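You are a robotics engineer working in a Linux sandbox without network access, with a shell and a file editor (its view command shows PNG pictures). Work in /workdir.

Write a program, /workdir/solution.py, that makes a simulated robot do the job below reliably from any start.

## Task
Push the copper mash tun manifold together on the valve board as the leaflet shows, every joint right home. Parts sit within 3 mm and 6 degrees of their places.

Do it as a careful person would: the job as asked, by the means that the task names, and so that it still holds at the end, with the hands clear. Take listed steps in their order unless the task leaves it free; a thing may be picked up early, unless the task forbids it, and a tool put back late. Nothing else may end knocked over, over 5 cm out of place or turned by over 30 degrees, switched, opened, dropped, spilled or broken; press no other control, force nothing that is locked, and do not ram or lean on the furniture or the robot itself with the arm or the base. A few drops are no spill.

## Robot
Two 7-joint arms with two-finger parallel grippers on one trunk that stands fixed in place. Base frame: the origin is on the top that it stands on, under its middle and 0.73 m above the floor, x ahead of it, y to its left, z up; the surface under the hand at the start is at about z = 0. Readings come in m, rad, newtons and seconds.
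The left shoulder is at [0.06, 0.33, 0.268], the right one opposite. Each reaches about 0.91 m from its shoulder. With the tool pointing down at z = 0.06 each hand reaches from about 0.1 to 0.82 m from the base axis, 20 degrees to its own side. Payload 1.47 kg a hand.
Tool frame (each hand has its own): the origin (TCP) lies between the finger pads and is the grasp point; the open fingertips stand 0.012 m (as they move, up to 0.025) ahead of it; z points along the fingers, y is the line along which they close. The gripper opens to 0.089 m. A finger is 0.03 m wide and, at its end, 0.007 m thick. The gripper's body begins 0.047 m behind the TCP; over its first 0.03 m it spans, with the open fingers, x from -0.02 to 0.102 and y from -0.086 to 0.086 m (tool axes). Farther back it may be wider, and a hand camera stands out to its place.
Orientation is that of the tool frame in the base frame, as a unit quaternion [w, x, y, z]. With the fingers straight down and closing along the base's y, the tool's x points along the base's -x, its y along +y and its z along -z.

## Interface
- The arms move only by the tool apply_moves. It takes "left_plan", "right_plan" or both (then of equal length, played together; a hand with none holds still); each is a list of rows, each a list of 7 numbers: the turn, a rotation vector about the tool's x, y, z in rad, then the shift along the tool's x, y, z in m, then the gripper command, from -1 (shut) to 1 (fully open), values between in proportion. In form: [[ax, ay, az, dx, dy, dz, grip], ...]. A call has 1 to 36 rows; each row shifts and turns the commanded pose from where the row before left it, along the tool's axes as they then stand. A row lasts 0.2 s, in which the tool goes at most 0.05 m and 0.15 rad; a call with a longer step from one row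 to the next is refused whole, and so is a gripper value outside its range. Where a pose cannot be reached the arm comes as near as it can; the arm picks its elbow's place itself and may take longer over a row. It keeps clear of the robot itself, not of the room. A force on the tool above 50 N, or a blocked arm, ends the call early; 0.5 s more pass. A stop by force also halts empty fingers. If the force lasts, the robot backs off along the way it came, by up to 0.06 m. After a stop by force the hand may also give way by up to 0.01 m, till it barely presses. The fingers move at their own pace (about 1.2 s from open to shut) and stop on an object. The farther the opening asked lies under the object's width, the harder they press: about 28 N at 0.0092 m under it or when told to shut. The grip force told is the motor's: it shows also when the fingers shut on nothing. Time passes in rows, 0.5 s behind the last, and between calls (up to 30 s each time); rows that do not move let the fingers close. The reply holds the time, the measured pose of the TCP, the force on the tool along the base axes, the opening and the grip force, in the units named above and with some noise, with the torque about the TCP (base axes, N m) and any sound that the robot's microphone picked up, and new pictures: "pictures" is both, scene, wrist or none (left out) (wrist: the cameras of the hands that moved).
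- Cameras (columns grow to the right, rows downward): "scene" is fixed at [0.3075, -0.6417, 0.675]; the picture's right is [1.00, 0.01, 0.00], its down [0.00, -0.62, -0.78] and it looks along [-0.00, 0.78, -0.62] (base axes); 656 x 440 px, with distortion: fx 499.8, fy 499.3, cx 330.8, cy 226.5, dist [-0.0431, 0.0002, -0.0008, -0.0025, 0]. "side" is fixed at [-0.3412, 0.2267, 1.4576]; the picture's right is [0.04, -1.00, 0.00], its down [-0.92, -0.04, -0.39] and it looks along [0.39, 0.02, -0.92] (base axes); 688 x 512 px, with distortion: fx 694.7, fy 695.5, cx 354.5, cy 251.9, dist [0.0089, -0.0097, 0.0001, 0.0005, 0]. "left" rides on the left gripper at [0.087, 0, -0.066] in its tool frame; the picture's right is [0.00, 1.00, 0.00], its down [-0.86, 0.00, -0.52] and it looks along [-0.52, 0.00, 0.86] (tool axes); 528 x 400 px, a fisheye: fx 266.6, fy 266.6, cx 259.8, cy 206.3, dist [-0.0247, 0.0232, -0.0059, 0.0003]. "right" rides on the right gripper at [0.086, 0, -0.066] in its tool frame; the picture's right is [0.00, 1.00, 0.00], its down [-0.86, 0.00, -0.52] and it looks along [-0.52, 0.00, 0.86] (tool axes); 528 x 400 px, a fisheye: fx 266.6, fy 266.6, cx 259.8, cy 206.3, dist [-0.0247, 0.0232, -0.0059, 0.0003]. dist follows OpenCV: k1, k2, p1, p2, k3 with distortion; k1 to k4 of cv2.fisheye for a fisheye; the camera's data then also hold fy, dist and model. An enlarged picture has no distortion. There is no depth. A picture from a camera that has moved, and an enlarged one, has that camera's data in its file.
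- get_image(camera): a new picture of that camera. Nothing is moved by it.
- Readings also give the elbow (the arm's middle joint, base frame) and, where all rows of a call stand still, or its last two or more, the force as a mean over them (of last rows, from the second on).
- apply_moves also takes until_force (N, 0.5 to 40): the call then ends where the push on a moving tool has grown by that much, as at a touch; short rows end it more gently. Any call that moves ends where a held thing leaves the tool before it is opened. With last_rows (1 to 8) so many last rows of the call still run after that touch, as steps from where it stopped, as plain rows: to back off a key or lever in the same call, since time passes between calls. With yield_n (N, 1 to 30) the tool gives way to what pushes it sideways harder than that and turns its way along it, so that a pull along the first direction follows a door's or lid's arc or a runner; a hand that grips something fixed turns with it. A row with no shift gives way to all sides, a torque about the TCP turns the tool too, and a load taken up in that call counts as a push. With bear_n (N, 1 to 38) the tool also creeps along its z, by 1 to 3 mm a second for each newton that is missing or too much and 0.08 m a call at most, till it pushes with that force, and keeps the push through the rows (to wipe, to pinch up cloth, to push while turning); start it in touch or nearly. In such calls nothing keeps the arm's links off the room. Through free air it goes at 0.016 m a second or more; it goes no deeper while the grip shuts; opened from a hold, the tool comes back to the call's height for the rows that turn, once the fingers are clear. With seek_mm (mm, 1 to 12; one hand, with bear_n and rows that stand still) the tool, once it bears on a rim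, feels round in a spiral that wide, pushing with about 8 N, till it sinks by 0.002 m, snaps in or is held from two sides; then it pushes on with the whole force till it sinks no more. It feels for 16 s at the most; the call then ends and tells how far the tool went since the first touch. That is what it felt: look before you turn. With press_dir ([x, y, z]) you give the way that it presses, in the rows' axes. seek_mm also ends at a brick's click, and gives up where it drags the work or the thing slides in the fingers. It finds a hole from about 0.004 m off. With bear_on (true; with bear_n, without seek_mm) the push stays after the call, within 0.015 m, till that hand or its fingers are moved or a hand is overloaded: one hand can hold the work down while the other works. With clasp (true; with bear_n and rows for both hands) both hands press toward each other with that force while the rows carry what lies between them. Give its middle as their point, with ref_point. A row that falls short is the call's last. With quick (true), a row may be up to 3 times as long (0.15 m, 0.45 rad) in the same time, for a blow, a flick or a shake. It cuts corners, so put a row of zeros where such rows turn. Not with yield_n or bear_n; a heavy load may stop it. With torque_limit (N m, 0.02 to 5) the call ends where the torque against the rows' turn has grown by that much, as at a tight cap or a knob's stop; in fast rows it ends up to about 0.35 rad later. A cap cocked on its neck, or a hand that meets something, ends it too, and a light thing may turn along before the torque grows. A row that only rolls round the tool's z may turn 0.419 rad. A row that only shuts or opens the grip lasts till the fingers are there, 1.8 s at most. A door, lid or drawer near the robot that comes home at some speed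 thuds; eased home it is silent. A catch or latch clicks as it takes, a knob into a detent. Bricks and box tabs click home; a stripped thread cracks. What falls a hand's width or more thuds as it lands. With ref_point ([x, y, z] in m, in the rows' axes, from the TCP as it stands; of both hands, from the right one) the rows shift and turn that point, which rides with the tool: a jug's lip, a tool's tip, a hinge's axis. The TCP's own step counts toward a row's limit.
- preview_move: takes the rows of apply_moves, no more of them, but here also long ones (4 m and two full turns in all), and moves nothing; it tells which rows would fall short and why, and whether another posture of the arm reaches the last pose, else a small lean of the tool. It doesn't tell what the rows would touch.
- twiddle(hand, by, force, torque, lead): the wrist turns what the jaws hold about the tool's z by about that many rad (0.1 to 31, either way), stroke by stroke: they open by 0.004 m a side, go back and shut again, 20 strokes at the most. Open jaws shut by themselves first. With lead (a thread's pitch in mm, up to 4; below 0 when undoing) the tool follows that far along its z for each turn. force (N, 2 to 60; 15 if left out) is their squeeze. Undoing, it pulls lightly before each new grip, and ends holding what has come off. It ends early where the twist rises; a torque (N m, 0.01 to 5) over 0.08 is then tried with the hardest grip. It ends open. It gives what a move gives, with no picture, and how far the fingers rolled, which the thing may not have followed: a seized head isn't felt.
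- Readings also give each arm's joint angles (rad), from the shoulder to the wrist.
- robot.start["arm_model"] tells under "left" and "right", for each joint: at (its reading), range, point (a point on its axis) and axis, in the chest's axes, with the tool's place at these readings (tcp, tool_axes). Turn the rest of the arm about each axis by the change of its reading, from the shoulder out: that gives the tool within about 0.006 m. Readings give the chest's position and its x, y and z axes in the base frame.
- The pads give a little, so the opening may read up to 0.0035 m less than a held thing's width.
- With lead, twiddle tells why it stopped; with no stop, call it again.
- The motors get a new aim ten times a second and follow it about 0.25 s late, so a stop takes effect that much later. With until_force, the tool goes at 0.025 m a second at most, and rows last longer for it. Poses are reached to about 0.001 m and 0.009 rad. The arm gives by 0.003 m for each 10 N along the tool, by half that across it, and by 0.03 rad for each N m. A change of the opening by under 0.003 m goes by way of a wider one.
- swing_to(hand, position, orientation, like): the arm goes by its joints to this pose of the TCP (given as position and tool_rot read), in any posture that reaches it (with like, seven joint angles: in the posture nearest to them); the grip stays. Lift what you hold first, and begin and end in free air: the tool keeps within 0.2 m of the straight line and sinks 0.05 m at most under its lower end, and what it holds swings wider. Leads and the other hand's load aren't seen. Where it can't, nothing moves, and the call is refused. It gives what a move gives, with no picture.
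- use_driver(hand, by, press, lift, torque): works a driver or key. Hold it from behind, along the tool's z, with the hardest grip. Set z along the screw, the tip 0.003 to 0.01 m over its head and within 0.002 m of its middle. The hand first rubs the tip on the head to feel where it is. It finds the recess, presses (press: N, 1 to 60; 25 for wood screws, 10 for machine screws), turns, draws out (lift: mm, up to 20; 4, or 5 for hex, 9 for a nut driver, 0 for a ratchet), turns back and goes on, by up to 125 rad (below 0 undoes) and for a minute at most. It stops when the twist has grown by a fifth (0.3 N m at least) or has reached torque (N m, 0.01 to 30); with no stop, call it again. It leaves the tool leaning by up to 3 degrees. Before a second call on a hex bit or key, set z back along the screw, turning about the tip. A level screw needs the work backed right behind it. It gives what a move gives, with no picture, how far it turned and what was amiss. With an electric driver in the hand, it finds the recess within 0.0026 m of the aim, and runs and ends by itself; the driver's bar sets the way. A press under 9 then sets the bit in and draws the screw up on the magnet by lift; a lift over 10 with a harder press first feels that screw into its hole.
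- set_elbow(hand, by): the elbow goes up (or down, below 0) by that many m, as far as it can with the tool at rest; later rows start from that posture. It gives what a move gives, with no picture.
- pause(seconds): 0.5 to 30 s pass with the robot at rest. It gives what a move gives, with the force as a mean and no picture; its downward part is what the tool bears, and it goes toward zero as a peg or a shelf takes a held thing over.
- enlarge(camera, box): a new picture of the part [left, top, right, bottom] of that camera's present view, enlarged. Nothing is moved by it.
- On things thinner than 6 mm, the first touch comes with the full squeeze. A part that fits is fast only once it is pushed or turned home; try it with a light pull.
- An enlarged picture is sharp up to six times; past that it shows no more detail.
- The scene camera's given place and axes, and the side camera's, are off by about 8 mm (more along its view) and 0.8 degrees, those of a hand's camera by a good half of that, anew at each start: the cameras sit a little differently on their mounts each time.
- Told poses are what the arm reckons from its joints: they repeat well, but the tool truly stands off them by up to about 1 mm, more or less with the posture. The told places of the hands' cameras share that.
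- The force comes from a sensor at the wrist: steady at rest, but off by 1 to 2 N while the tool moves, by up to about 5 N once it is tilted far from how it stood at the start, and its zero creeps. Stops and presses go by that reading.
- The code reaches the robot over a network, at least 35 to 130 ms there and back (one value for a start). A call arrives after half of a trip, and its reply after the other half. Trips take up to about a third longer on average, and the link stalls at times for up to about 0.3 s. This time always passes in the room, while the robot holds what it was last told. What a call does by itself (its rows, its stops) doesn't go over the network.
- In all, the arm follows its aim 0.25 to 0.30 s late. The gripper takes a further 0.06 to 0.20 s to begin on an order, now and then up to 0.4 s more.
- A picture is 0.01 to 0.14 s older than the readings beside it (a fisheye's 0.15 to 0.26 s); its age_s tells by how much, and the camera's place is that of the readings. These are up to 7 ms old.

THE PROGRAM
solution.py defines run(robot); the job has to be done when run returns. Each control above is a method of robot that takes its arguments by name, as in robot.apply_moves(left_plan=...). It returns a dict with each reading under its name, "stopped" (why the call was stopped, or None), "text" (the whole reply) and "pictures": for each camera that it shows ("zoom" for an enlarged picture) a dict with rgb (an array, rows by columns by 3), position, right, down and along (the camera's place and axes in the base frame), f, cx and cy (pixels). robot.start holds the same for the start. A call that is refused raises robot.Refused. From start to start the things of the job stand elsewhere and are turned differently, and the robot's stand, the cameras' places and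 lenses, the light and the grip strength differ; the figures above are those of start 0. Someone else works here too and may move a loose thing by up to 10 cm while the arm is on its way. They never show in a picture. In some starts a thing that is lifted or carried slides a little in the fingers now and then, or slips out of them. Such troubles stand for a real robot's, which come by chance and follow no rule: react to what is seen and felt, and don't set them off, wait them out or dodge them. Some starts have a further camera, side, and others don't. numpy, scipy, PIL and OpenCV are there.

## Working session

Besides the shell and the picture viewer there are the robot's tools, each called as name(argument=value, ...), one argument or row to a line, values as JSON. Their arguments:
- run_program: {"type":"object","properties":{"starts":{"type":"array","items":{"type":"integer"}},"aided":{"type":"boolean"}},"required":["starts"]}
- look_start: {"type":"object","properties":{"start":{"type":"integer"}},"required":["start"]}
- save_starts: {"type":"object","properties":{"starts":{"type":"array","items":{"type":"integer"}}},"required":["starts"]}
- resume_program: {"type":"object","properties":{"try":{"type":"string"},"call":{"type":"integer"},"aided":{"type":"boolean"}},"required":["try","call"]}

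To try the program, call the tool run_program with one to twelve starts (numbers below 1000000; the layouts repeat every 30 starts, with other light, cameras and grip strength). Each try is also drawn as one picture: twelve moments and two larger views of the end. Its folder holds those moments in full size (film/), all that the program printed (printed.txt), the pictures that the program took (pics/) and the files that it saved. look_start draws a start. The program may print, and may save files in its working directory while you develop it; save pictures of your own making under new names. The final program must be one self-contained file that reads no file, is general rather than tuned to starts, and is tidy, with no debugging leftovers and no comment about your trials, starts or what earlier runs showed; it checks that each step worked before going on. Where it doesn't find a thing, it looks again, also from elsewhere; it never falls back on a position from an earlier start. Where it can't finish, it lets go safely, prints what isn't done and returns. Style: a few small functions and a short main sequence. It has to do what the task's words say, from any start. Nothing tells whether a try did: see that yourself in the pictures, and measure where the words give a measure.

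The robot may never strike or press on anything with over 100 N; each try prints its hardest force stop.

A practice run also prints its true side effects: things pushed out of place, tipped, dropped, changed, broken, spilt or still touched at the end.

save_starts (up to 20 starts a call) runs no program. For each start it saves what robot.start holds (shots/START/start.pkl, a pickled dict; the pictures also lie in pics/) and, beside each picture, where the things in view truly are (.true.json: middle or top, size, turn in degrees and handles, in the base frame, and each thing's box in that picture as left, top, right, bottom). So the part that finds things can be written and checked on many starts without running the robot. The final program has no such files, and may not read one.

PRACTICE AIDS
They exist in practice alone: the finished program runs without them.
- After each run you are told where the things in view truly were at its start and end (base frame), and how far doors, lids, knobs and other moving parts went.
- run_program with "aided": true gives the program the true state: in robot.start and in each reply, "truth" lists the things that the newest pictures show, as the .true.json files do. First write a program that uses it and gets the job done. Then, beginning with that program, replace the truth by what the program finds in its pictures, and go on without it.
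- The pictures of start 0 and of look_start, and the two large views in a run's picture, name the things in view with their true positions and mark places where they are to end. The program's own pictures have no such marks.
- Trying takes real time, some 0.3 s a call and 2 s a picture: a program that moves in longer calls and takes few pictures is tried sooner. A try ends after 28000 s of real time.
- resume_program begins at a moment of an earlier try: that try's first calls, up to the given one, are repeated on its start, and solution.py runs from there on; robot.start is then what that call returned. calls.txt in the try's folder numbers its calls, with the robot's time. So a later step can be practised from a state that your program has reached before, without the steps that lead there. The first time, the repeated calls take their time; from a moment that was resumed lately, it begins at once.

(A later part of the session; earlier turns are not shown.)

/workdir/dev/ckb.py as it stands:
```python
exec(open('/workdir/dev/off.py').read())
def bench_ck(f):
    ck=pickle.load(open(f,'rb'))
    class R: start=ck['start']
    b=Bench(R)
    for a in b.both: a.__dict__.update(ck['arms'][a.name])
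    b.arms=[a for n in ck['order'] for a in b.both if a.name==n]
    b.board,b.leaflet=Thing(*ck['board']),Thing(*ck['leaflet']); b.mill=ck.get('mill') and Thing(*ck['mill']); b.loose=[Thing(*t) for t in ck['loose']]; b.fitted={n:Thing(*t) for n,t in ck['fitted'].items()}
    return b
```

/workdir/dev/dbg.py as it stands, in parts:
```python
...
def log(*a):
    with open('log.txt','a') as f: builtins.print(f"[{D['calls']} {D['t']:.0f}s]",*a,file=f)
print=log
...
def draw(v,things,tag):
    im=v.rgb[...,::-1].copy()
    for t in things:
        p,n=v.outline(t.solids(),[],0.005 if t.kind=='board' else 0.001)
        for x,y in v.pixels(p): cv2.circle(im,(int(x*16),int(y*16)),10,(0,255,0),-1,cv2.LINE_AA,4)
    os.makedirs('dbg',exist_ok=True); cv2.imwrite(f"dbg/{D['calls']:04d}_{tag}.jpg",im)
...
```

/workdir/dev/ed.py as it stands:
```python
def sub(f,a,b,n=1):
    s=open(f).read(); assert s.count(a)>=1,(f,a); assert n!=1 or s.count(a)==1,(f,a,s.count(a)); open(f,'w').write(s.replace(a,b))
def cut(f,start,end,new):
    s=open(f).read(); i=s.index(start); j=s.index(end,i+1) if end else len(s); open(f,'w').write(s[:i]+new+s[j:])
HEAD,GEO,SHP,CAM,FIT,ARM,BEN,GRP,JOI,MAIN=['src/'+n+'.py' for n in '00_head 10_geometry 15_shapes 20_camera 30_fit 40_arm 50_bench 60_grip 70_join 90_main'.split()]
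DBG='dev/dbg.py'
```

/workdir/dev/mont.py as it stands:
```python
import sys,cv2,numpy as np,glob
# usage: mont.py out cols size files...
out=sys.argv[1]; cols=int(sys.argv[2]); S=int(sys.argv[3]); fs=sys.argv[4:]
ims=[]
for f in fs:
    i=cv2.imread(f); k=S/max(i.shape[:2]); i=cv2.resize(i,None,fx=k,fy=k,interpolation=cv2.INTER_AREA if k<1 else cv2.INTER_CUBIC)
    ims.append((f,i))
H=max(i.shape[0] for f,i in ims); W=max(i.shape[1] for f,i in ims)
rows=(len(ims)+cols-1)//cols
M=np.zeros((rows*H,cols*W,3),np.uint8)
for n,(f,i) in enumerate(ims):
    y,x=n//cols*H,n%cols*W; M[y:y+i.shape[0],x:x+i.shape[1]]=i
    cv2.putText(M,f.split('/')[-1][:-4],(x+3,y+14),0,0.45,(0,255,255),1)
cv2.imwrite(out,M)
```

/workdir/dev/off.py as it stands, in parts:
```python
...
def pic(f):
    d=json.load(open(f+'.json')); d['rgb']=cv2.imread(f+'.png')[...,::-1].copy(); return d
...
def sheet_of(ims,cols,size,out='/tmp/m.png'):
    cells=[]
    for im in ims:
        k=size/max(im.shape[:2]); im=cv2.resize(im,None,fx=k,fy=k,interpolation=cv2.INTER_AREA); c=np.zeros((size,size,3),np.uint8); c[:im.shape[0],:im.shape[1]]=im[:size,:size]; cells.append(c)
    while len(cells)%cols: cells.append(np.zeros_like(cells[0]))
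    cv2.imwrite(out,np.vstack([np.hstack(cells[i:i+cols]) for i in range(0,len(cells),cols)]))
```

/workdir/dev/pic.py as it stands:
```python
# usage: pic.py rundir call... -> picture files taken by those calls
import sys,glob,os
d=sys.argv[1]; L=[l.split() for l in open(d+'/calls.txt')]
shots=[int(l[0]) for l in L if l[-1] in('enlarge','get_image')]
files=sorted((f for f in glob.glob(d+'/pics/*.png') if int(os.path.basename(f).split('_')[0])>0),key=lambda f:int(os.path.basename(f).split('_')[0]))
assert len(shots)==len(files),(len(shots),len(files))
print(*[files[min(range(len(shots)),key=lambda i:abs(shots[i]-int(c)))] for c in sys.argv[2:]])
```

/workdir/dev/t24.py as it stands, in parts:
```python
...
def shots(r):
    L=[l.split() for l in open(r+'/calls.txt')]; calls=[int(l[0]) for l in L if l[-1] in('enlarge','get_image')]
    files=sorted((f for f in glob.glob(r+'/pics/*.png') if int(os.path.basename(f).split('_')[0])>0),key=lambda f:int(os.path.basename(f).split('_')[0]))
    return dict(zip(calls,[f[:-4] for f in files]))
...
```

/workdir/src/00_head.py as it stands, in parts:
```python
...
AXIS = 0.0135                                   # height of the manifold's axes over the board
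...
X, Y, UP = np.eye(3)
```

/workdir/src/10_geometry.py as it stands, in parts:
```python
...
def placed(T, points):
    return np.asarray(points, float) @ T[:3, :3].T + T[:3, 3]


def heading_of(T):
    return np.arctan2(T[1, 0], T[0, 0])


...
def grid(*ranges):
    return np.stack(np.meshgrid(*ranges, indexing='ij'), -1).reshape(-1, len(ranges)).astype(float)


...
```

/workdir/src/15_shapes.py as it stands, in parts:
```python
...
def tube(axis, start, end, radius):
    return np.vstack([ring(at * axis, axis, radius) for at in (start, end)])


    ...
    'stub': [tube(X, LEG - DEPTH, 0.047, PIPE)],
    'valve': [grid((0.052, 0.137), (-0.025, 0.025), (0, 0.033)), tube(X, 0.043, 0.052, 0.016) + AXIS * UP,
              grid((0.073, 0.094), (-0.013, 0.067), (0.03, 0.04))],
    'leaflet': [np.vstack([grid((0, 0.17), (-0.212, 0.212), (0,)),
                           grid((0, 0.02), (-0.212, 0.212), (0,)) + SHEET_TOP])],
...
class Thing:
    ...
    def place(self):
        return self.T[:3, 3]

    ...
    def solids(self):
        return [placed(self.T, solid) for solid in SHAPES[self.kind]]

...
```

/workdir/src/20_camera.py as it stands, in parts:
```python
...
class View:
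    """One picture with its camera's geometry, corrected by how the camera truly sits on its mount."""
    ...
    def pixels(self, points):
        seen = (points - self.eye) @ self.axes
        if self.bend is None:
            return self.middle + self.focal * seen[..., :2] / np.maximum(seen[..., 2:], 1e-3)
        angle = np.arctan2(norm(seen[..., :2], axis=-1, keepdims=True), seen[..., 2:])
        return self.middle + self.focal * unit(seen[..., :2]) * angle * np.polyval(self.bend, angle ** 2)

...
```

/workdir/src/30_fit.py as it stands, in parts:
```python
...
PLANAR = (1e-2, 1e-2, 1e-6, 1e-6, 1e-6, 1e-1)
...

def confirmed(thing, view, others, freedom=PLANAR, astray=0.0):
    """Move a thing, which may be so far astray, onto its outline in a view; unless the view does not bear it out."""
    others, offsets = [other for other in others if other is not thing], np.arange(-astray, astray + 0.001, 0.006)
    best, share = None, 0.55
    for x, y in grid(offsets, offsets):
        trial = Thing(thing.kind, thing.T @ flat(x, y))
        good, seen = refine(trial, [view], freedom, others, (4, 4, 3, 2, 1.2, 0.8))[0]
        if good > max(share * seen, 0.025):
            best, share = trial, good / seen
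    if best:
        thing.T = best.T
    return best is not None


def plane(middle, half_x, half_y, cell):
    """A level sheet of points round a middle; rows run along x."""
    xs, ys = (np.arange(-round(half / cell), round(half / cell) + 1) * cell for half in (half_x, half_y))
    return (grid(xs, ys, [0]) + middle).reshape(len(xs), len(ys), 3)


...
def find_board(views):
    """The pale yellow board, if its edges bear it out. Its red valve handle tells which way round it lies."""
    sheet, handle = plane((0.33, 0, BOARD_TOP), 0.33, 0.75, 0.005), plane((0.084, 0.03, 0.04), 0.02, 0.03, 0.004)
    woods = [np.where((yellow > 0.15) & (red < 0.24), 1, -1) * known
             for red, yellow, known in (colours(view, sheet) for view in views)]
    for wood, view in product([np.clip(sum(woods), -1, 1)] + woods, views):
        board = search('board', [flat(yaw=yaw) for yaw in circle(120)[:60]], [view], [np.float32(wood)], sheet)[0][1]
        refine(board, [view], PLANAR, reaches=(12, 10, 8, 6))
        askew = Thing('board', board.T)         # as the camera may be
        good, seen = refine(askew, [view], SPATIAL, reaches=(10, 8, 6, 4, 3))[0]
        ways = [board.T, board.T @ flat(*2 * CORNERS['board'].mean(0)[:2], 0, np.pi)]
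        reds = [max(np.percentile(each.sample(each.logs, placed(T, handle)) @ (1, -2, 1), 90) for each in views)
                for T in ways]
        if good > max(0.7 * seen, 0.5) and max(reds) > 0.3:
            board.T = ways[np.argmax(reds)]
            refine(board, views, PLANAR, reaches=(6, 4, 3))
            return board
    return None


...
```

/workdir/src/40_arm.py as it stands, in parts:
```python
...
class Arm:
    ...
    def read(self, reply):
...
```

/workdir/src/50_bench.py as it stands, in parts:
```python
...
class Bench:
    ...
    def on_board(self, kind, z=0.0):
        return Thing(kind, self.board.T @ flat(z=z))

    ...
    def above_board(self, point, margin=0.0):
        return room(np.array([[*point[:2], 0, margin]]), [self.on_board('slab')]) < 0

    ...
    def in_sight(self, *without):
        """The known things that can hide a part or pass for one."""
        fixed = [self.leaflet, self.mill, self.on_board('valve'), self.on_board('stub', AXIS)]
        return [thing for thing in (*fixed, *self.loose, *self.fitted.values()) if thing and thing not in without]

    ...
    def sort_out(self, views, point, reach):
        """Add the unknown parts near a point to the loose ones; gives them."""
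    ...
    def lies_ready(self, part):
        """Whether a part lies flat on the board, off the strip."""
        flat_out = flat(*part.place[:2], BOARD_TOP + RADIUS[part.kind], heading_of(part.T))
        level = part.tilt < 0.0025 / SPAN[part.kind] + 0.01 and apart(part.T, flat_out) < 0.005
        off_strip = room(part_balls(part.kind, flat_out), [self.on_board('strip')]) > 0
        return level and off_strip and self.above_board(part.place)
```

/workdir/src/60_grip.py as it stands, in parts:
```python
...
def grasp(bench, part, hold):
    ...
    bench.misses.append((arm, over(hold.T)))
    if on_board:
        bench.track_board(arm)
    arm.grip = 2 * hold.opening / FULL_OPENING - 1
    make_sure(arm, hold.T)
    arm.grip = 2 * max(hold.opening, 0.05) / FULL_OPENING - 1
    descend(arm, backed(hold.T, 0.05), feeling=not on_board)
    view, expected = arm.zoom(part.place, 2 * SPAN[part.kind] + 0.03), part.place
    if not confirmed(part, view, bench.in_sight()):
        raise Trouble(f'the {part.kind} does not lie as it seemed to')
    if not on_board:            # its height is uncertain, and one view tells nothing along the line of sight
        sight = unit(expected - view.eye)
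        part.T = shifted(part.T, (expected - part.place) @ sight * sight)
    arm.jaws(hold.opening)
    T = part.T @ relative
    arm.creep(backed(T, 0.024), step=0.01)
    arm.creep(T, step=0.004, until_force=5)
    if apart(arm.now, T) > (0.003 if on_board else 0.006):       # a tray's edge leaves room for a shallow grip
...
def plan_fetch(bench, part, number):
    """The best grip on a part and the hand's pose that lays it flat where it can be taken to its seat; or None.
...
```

View /workdir/runs/036_start65/film.png

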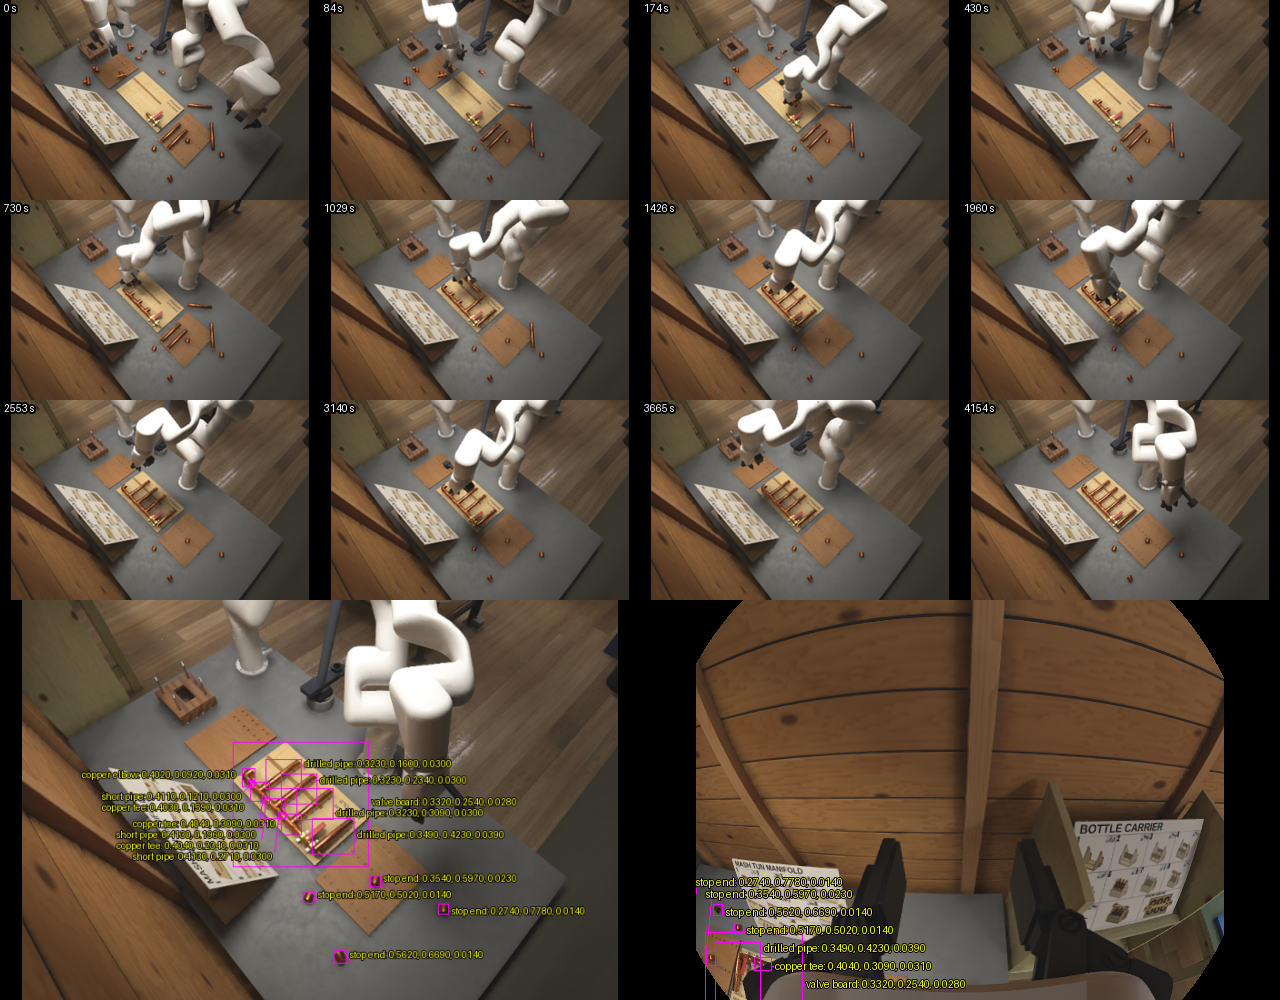

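```bash
cd /workdir && awk -F'[][ ]' '$2>=545 && $2<=680' runs/036_start65/log.txt | cut -c1-200; awk -F'[][ ]' '$2>=860 && $2<=965' runs/036_start65/log.txt | cut -c1-200 | grep -v -E "measured|confirmed" ; sed -n '560,590p' runs/036_start65/calls.txt | tr '\n' ';'
```

```text
[545 750s]     creep miss [ 1.3 -0.2 -0. ] F [-0.  -0.2 -0.4]
[546 751s]     creep miss [-0.4 -0.3 -0.2] F [ 0.2 -0.5 -0.8]
[552 756s]   confirmed True tee 178/211 0.4s | copper tee err [ 0.3 -0.3 -0.4] dyaw -0.1 ttilt 0
[552 756s]   measured 4 [1.2 0.1] fault 1.2 left
[556 759s]   confirmed True elbow 163/179 0.3s | copper elbow err [ 0.1  0.6 -0.4] dyaw 0.5 ttilt 0
[556 759s]   measured 6 [0.3 0.1] fault 0.9 left
[556 759s] JOINED 6 left 1 0.96 0:[1. -0.4]T[0.6 0.1] 2:[0.5 -0.1]T[1.7 0.8] 4:[1.2 0.1]T[1.7 0.5] 6:[0.3 0.1]T[-0.2 0.3]
[562 767s]   recognise2 1.7s drilled pipe [0.389  0.5008 0.0195] yaw 180 tilt 1.0 q 0.96 | drilled pipe err [ 1.  -0.2 -0.5] dyaw 179.6 ttilt 4
[562 767s]   recognise2 7.0s [0.388 0.502 0.024]
[562 767s]   plan 1.5s left cost 0.35 w 0.022 z [-0. -0. -1.] lay z [-0.02  0.   -1.  ]
[567 785s]   confirmed True drilled pipe 206/366 0.0s | drilled pipe err [47.5 -0.7 -0.5] dyaw -179.8 ttilt 11
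[577 803s]   carried 0.2s posture differs [-0.37 -0.41  0.    2.98 -0.01  0.56  2.78] [-0.77 -0.44  0.5   2.97  0.37  0.6   2.52]
[578 805s]   stop: stopped in row 7 (left hand): FORCE
[580 807s] FETCHED drilled pipe [0.1149 0.1134 0.0173]
[586 817s]   recognise2 7.3s short pipe [0.2977 0.4236 0.0298] yaw -177 tilt 0.3 q 0.79 | drilled pipe err [-51.3   0.6  -9.2] dyaw 4.6 ttilt 14
[586 817s]   recognise2 1.5s short pipe [0.3463 0.4237 0.0362] yaw 1 tilt 4.5 q 0.91 | drilled pipe err [-2.7  0.7 -2.8] dyaw -176.8 ttilt 14
[586 817s] The drilled pipe is not where it was seen.
[590 832s]   recognise1 1.0s drilled pipe [0.1403 0.5007 0.0101] yaw 129 tilt 1.1 q 0.97 | drilled pipe err [ 0.3 -0.3 -0.9] dyaw -179.9 ttilt 149
[591 832s]   recognise1 4.7s short pipe [0.2936 0.4237 0.0324] yaw -178 tilt 54.2 q 0.77 | drilled pipe err [-55.4   0.7  -6.6] dyaw 4.3 ttilt 14
[591 832s]   recognise1 5.0s short pipe [0.3547 0.4232 0.039 ] yaw -0 tilt 0.1 q 0.72 | drilled pipe err [5.7 0.2 0. ] dyaw -178.4 ttilt 14
[591 832s]   recognise1 0.7s stop end [0.3241 0.4229 0.0335] yaw -91 tilt 0.9 q 0.96 | drilled pipe err [-24.9  -0.1  -5.5] dyaw 91.4 ttilt 14
[592 832s]   recognise1 0.7s stop end [0.515  0.5015 0.0166] yaw 22 tilt 4.1 q 0.93 | stop end err [-2.  -0.5  2.6] dyaw 0.2 ttilt 0
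[598 850s]   recognise2 1.5s drilled pipe [0.3889 0.5527 0.0196] yaw 180 tilt 0.8 q 0.97 | drilled pipe err [ 0.9 -0.3 -0.4] dyaw 179.7 ttilt 4
[598 850s]   plan 1.4s left cost 0.39 w 0.022 z [-0. -0. -1.] lay z [ 0.    0.01 -1.  ]
[603 860s]   confirmed True drilled pipe 322/366 0.0s | drilled pipe err [ 1.2 -0.3 -0.4] dyaw -180.0 ttilt 4
[613 876s]   carried 0.2s posture differs [ 0.21 -0.24  0.    2.86 -0.03  0.53  1.8 ] [-0.31 -0.28  0.58  2.85  0.27  0.55  1.58]
[614 879s]   stop: stopped in row 10 (left hand): FORCE
[616 881s] FETCHED drilled pipe [-0.038   0.0617  0.0105]
[616 881s]   posture differs left [ 0.2  -0.52  0.    2.74 -0.    0.92  1.77] [-0.26 -0.56  0.48  2.73  0.29  0.96  1.54]
[621 885s]   recognise2 1.7s drilled pipe [0.3506 0.2694 0.027 ] yaw 90 tilt 0.1 q 0.88 | drilled pipe err [ 0.6 -0.6 -1. ] dyaw -0.3 ttilt 11
[621 885s]   recognise2 6.1s [0.35  0.27  0.031]
[628 898s]   confirmed True drilled pipe 281/366 0.0s | drilled pipe err [0.8 0.2 0.5] dyaw -0.2 ttilt 11
[638 913s]   carried 0.1s posture differs [ 0.08 -0.41  0.    2.96 -0.01  0.59  0.08] [ 0.35 -0.43 -0.33  2.96 -0.24  0.6   0.24]
[641 915s]   confirmed True drilled pipe 69/78 0.0s | drilled pipe err [ 0.2 -0.3  0.2] dyaw -0.2 ttilt 12
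[641 915s]   confirmed True tee 200/233 0.2s | copper tee err [-0.1  0.  -0.4] dyaw 0.4 ttilt 0
[644 925s]     creep miss [ 0.1 -0.1  0.1] F [-0.6  1.4 -0.4]
[645 927s]     creep miss [-0.2  0.1  0.2] F [ 0.4 -0.3 -0.5]
[651 934s]   confirmed True tee 151/181 0.4s | copper tee err [-0.  -0.1 -0.4] dyaw 0.7 ttilt 0
[651 934s]   measured 0 [ 0.8 -0.7] fault 1.1 left
[654 937s] With 8 parts fitted: the board is no longer where it was.
[669 958s]   confirmed True tee 154/185 0.4s | copper tee err [-0.3 -0.3 -0.4] dyaw 0.3 ttilt 0
[669 958s]   measured 0 [ 0.2 -0.6] fault 0.7 left
[673 960s]   confirmed True tee 182/215 0.5s | copper tee err [-0.5  0.  -0.4] dyaw 0.1 ttilt 0
[673 960s]   measured 2 [0.2 0.2] fault 0.3 left
[677 964s]   confirmed True tee 188/217 0.5s | copper tee err [-0.1 -0.6 -0.4] dyaw -0.5 ttilt 0
[677 964s]   measured 4 [0.7 0.4] fault 0.8 left
[870 1274s]   recognise1 0.7s stop end [0.3547 0.5978 0.0219] yaw 28 tilt 1.0 q 0.95 | stop end err [ 0.7  0.8 -1.1] dyaw 0.2 ttilt 0
[871 1274s]   recognise1 0.6s stop end [0.5615 0.6694 0.0151] yaw -106 tilt 2.9 q 0.95 | stop end err [-0.5  0.4  1.1] dyaw -0.9 ttilt 0
[875 1278s]   recognise1 0.9s short pipe [0.2963 0.4233 0.0262] yaw -1 tilt 1.7 q 0.82 | drilled pipe err [-52.7   0.3 -12.8] dyaw -179.0 ttilt 14
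[875 1278s]   recognise1 4.6s short pipe [0.3515 0.4235 0.0414] yaw 1 tilt 26.1 q 0.73 | drilled pipe err [2.5 0.5 2.4] dyaw -176.5 ttilt 14
[875 1278s]   recognise1 4.4s [0.323 0.422 0.031]
[876 1278s]   recognise1 0.7s stop end [0.5177 0.5025 0.013 ] yaw 22 tilt 0.2 q 0.89 | stop end err [ 0.7  0.5 -1. ] dyaw -0.1 ttilt 0
[889 1308s] With 10 parts fitted: no loose drilled pipe is in sight.
[897 1320s]   recognise1 0.7s stop end [0.5597 0.6696 0.0165] yaw -110 tilt 8.2 q 0.93 | stop end err [-2.3  0.6  2.5] dyaw -5.1 ttilt 0
[898 1320s]   recognise1 0.7s stop end [0.2747 0.7778 0.0159] yaw 37 tilt 1.8 q 0.93 | stop end err [ 0.7 -0.2  1.9] dyaw 0.5 ttilt 0
[902 1325s]   recognise1 0.7s stop end [0.5167 0.5023 0.0143] yaw 22 tilt 1.2 q 0.98 | stop end err [-0.3  0.3  0.3] dyaw 0.0 ttilt 0
[903 1325s]   recognise1 0.7s stop end [0.3547 0.5971 0.0228] yaw 28 tilt 0.5 q 0.91 | stop end err [ 0.7  0.1 -0.2] dyaw 0.2 ttilt 0
[907 1330s]   recognise1 5.7s short pipe [0.2951 0.4255 0.0199] yaw -178 tilt 0.4 q 0.74 | drilled pipe err [-53.9   2.5 -19.1] dyaw 3.6 ttilt 14
[907 1330s]   recognise1 5.9s short pipe [0.3445 0.4242 0.0327] yaw -5 tilt 27.8 q 0.74 | drilled pipe err [-4.5  1.2 -6.3] dyaw 177.3 ttilt 14
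[907 1330s]   recognise1 5.2s short pipe [0.3587 0.4242 0.0342] yaw 1 tilt 0.7 q 0.78 | drilled pipe err [ 9.7  1.2 -4.8] dyaw -176.9 ttilt 14
[922 1370s]   recognise1 0.7s stop end [0.2743 0.7786 0.0158] yaw 37 tilt 2.5 q 0.94 | stop end err [0.3 0.6 1.8] dyaw 1.2 ttilt 0
[926 1374s]   recognise1 0.7s stop end [0.561  0.669  0.0141] yaw -106 tilt 1.7 q 0.96 | stop end err [-1.   0.   0.1] dyaw -1.4 ttilt 0
[927 1374s]   recognise1 0.7s stop end [0.3546 0.5975 0.0219] yaw 28 tilt 3.2 q 0.93 | stop end err [ 0.6  0.5 -1.1] dyaw -0.1 ttilt 0
[931 1379s]   recognise1 1.1s short pipe [0.354 0.423 0.039] yaw -1 tilt 0.8 q 0.79 | drilled pipe err [ 5. -0. -0.] dyaw -179.1 ttilt 14
[931 1379s]   recognise1 5.3s short pipe [0.2976 0.4233 0.0304] yaw 179 tilt 1.4 q 0.77 | drilled pipe err [-51.4   0.3  -8.6] dyaw 0.9 ttilt 14
[931 1379s]   recognise1 4.9s [0.329 0.421 0.031]
[932 1379s]   recognise1 0.7s stop end [0.514  0.5016 0.0172] yaw 22 tilt 3.6 q 0.94 | stop end err [-3.  -0.4  3.2] dyaw -0.3 ttilt 0
[945 1408s]   recognise1 0.7s stop end [0.5615 0.6692 0.0142] yaw -106 tilt 2.9 q 0.95 | stop end err [-0.5  0.2  0.2] dyaw -1.0 ttilt 0
[946 1408s]   recognise1 0.7s stop end [0.3546 0.5974 0.0217] yaw 28 tilt 1.4 q 0.94 | stop end err [ 0.6  0.4 -1.3] dyaw 0.3 ttilt 0
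[950 1412s]   recognise1 1.2s short pipe [0.2959 0.4232 0.0253] yaw 179 tilt 1.8 q 0.82 | drilled pipe err [-53.1   0.2 -13.7] dyaw 1.1 ttilt 14
[950 1412s]   recognise1 5.8s short pipe [0.3605 0.4233 0.0424] yaw 1 tilt 27.8 q 0.72 | drilled pipe err [11.5  0.3  3.4] dyaw -176.5 ttilt 14
[950 1412s]   recognise1 0.8s stop end [0.3248 0.4234 0.0317] yaw 89 tilt 1.6 q 0.89 | drilled pipe err [-24.2   0.4  -7.3] dyaw -89.4 ttilt 14
[951 1412s]   recognise1 0.8s stop end [0.5183 0.5026 0.0101] yaw 22 tilt 0.0 q 0.90 | stop end err [ 1.3  0.6 -3.9] dyaw -0.0 ttilt 0
[964 1440s] With 10 parts fitted: no loose drilled pipe is in sight.
560 765.9 s apply_moves;561 767.0 s pause;562 767.0 s enlarge;563 780.7 s swing_to;564 780.8 s preview_move;565 784.2 s apply_moves;566 785.2 s pause;567 785.3 s enlarge;568 786.6 s apply_moves;569 787.8 s apply_moves;570 789.7 s apply_moves;571 791.1 s apply_moves;572 792.3 s apply_moves;573 793.9 s apply_moves;574 794.2 s preview_move;575 795.0 s apply_moves;576 800.6 s apply_moves;577 802.6 s apply_moves;578 804.6 s apply_moves;579 805.8 s apply_moves;580 807.0 s apply_moves;581 813.5 s swing_to;582 814.5 s pause;583 814.6 s enlarge;584 815.6 s apply_moves;585 816.7 s pause;586 816.8 s enlarge;587 831.3 s swing_to;588 832.4 s pause;589 832.5 s get_image;590 832.7 s enlarge;
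```

```bash
cd /workdir && python3 dev/mont.py /tmp/m.jpg 4 480 $(python3 dev/pic.py runs/036_start65 567 583 586 590 591 592 654 662)
```

```text
(no output)
```

View /tmp/m.jpg

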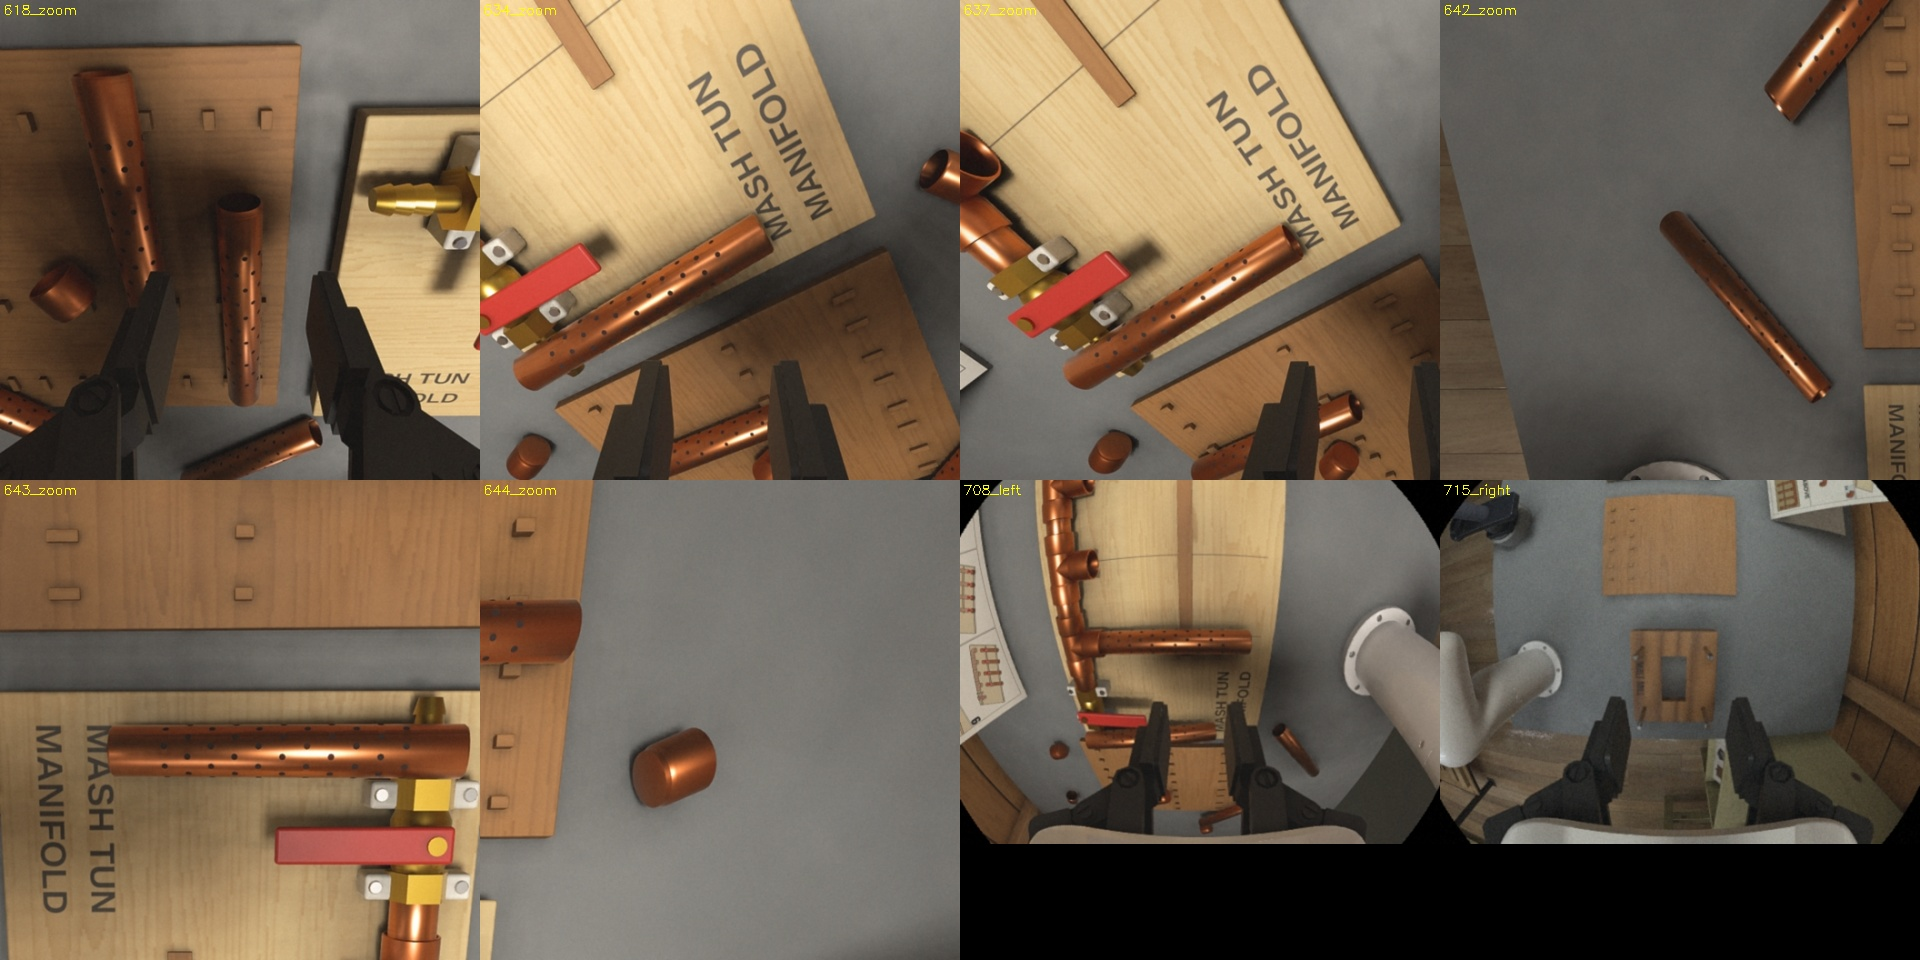

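```bash
cd /workdir && python3 - <<'E'
import re,glob,numpy as np,collections
R=collections.defaultdict(list)
for f in sorted(glob.glob('runs/03[356]_*/log.txt')):
    L=open(f).read().split('\n'); calls={int(l.split()[0]):l.split()[-1] for l in open(f.replace('log','calls'))}
    for l in L:
        m=re.match(r'\[(\d+) .*confirmed (\w+) (.*?) (\d+)/(\d+) (\S+)s \| .* err \[(.*?)\]',l)
        if not m: continue
        c=int(m[1]); grasp=calls.get(c-3)=='preview_move' and calls.get(c-1)=='pause'
        if not grasp: continue
        e=np.array(m[7].split(),float); R[m[3]].append((int(m[4])/max(int(m[5]),1),m[2],np.hypot(*e[:2]).round(1),f[5:-8],c,int(m[5])))
for k,v in R.items():
    v.sort(); print(k,len(v))
    for x in [x for x in v if x[1]=='True'][:9]: print('   %.2f'%x[0],*x[1:])
    print('   big err:',[(round(x[0],2),float(x[2]),x[3],x[4]) for x in v if x[1]=='True' and x[2]>3])
E
cat > dev/t45.py <<'E'
exec(open('/workdir/dev/t24.py').read().split("if __name__")[0])
exec(open('/workdir/dev/ckb.py').read().split('\n',1)[1])
ims=[]
for r,cs in (('runs/036_start65',(567,583,591)),('runs/036_start60',(100,113,149))):
    S=shots(r); cks=sorted(int(f.split('/')[-1][:-4]) for f in glob.glob(r+'/ck/*.pkl')); b=bench_ck(f'{r}/ck/{cks[0]}.pkl')
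    for c in cs if r.endswith('65') else [c for c in sorted(S) if c>cks[0] and 'zoom' not in S[c]][:3]:
        v=View(pic(S[c]),b.both[0].mount); t=b.on_board('valve'); k=3
        im=cv2.resize(v.rgb[...,::-1].copy(),None,fx=k,fy=k,interpolation=cv2.INTER_CUBIC)
        for s in t.solids():
            h=cv2.convexHull((((v.pixels(s)+0.5)*k-0.5)).astype(np.int32)); cv2.polylines(im,[h],True,(0,255,0),1)
        p=(v.pixels(placed(b.board.T,(0.09,0.01,0.015)))*k).astype(int); h=400 if 'zoom' in S[c] else 220
        im=np.pad(im,((800,800),(800,800),(0,0))); ims.append(im[p[1]+800-h:p[1]+800+h,p[0]+800-h:p[0]+800+h])
sheet_of([cv2.resize(i,(640,640)) for i in ims if i.size],3,640)
E
python3 dev/t45.py
```

```text
tee 289
   0.74 True 3.0 033_start16 371 217
   0.74 True 4.0 036_start76 401 217
   0.75 True 1.3 035_start34 903 263
   0.77 True 4.0 033_start8 113 230
   0.79 True 0.2 033_start4 147 259
   0.79 True 1.7 035_start15 108 257
   0.80 True 1.8 033_start10 238 234
   0.80 True 4.3 035_start19 384 234
   0.81 True 0.6 036_start69 343 263
   big err: [(0.74, 4.0, '036_start76', 401), (0.77, 4.0, '033_start8', 113), (0.8, 4.3, '035_start19', 384), (0.86, 3.4, '035_start8', 239)]
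short pipe 228
   0.59 True 0.8 033_start4 448 158
   0.63 True 0.6 033_start3 261 152
   0.65 True 0.9 033_start4 184 158
   0.66 True 0.3 035_start12 208 158
   0.66 True 1.7 035_start33 264 158
   0.68 True 1.7 036_start60 170 158
   0.69 True 0.4 036_start64 485 158
   0.69 True 0.6 035_start12 520 158
   0.69 True 3.2 035_start36 321 158
   big err: [(0.69, 3.2, '035_start36', 321), (0.71, 4.3, '035_start33', 559), (0.73, 3.5, '036_start66', 333), (0.77, 5.0, '036_start63', 485)]
elbow 91
   0.79 True 1.6 036_start76 684 200
   0.79 True 1.9 033_start16 563 204
   0.80 True 2.0 036_start76 589 205
   0.81 True 2.7 036_start60 501 206
   0.83 True 3.1 035_start34 1114 188
   0.83 True 0.8 033_start16 590 204
   0.84 True 0.6 035_start11 533 203
   0.86 True 1.2 035_start14 545 202
   0.86 True 0.6 035_start12 612 202
   big err: [(0.83, 3.1, '035_start34', 1114), (0.93, 4.7, '035_start11', 507)]
drilled pipe 261
   0.56 True 47.5 036_start65 567 366
   0.70 True 0.8 035_start12 798 366
   0.71 True 1.1 036_start65 723 366
   0.72 True 2.2 035_start19 826 366
   0.73 True 1.1 035_start19 695 366
   0.74 True 0.3 035_start8 747 366
   0.74 True 0.6 036_start68 824 366
   0.74 True 2.0 035_start11 599 366
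   0.75 True 1.6 035_start19 761 366
   big err: [(0.56, 47.5, '036_start65', 567)]
stop end 279
   0.65 True 13.8 033_start3 152 114
   0.68 True 0.5 035_start18 851 132
   0.74 True 5.6 035_start11 973 128
   0.76 True 1.4 033_start16 1168 124
   0.78 True 1.4 033_start7 874 139
   0.79 True 1.5 033_start1 1409 82
   0.79 True 0.7 036_start76 1265 126
   0.79 True 0.3 033_start2 1267 97
   0.80 True 1.0 036_start67 957 138
   big err: [(0.65, 13.8, '033_start3', 152), (0.74, 5.6, '035_start11', 973), (0.82, 4.0, '033_start4', 1310), (0.92, 3.2, '035_start12', 999)]
```

View /tmp/m.png

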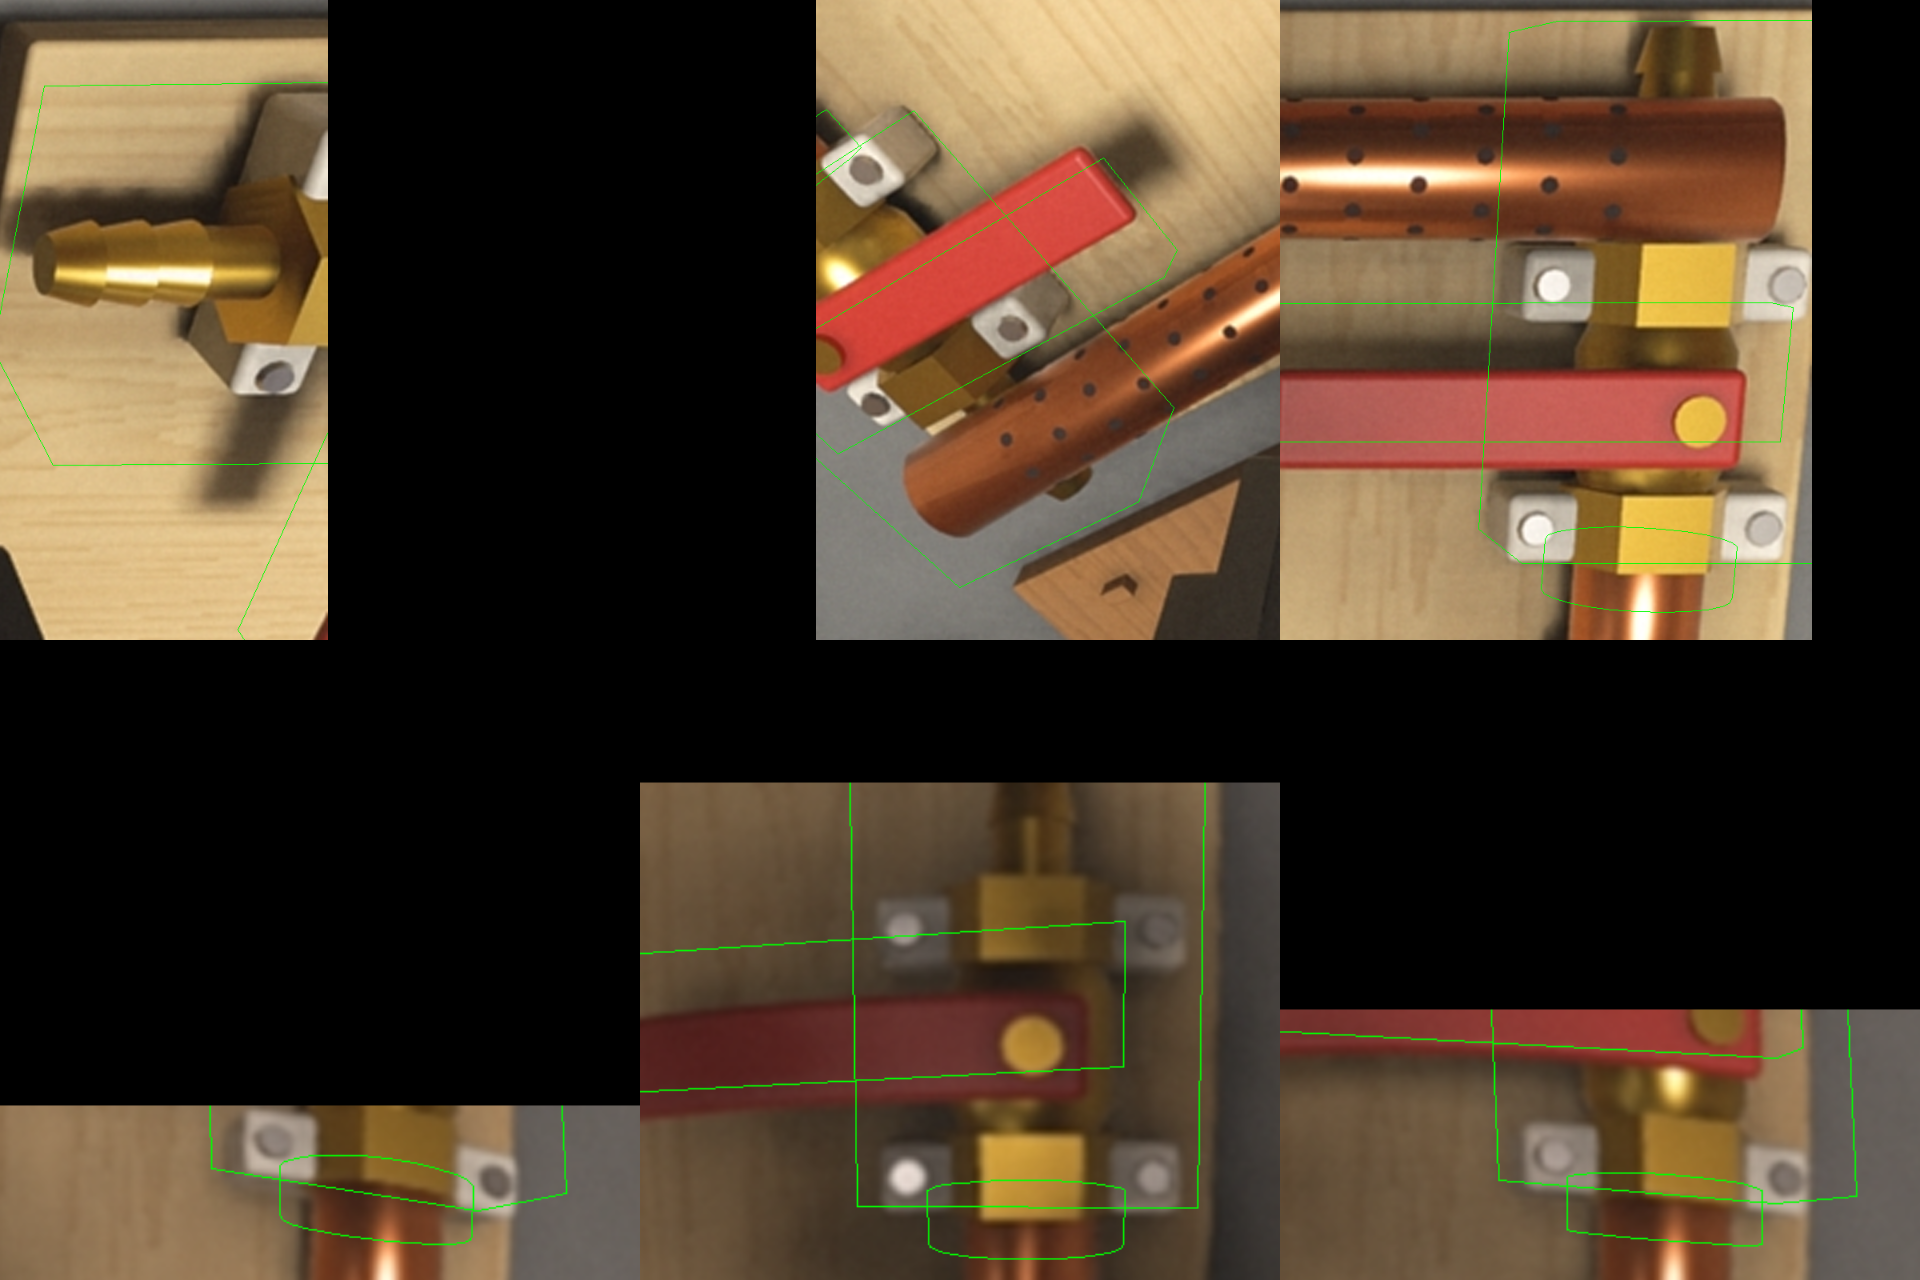

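```bash
cd /workdir && cat > /tmp/ed4.py <<'E'
exec(open('dev/ed.py').read())
sub(SHP,"""    'valve': [grid((0.052, 0.137), (-0.025, 0.025), (0, 0.033)), tube(X, 0.043, 0.052, 0.016) + AXIS * UP,
              grid((0.073, 0.094), (-0.013, 0.067), (0.03, 0.04))],
""","""    'valve': [grid((0.052, 0.104), (-0.025, 0.025), (0, 0.03)), grid((0.067, 0.086), (-0.009, 0.067), (0.03, 0.04)),
              tube(X, 0.043, 0.052, 0.016) + AXIS * UP, tube(X, 0.104, 0.138, 0.008) + AXIS * UP],
""")
sub(FIT,"plane((0.084, 0.03, 0.04), 0.02, 0.03, 0.004)","plane((0.077, 0.03, 0.04), 0.02, 0.03, 0.004)")
sub(FIT,"def confirmed(thing, view, others, freedom=PLANAR, astray=0.0):","def confirmed(thing, view, others, freedom=PLANAR, astray=0.0, share=0.55):")
sub(FIT,"    best, share = None, 0.55\n    for x, y in grid(offsets","    best = None\n    for x, y in grid(offsets")
sub(GRP,"""    if not confirmed(part, view, bench.in_sight()):
""","""    share = 0.68 if part.kind == 'drilled pipe' else 0.55       # long sides still match when it has moved lengthwise
    if not confirmed(part, view, bench.in_sight(), share=share):
""")
E
python3 /tmp/ed4.py; cat > dev/t46.py <<'E'
exec(open('/workdir/dev/t24.py').read().split("if __name__")[0])
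exec(open('/workdir/dev/ckb.py').read().split('\n',1)[1])
r='runs/036_start65'; S=shots(r); ims=[]
def V(b,c,gap=0.03):
    arm=b.both[0]; p=pic(S[c]); v=View(p,arm.mount); return v
def show(p): return p.kind,p.place.round(4),round(np.degrees(p.tilt),1),round(np.degrees(heading_of(p.T)))
cks=sorted(int(f.split('/')[-1][:-4]) for f in glob.glob(r+'/ck/*.pkl')); print(cks)
for ck,cs,reach in ((580,(583,586),0.052),(580,(591,),0.06),(cks[-1],(875,),0.06),(cks[-1],(907,),0.06),(cks[-1],(931,),0.06),(cks[-1],(950,),0.06)):
    b=bench_ck(f'{r}/ck/{ck}.pkl'); b.loose=[p for p in b.loose if not b.above_board(p.place)]
    views=[V(b,c) for c in cs]; t=time.time(); f=b.sort_out(views,np.array([0.305,0.423,0.03]),reach); print(cs,[show(p) for p in f],round(time.time()-t,1))
    ims.append(draw(views[0],f,1))
    if len(cs)>1:
        w=plan_fetch(b,f[0],7); print('  ready',b.lies_ready(f[0]),w and (w[0].cost,w[0].T[:3,3],w[0].T[:3,2]))
sheet_of(ims,3,528)
E
python3 dev/t46.py
```

```text
[97, 122, 159, 183, 225, 251, 292, 316, 358, 382, 424, 448, 490, 514, 556, 580, 616, 710, 751, 776, 818]
(583, 586) [('drilled pipe', array([0.3485, 0.4237, 0.0362]), np.float64(7.9), 0)] 1.6
  ready False (np.float64(0.7249192010061203), array([0.3188, 0.4238, 0.0496]), array([-0., -0., -1.]))
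(591,) [('drilled pipe', array([0.3496, 0.4233, 0.0398]), np.float64(4.8), 180)] 0.9
(875,) [('drilled pipe', array([0.3489, 0.423 , 0.0348]), np.float64(5.9), -1)] 0.9
(907,) [('drilled pipe', array([0.3478, 0.4246, 0.0309]), np.float64(7.4), 0)] 1.0
(931,) [('drilled pipe', array([0.3485, 0.4232, 0.0404]), np.float64(7.8), 0)] 1.0
(950,) [('drilled pipe', array([0.349 , 0.4229, 0.0347]), np.float64(5.5), -1)] 0.9
```

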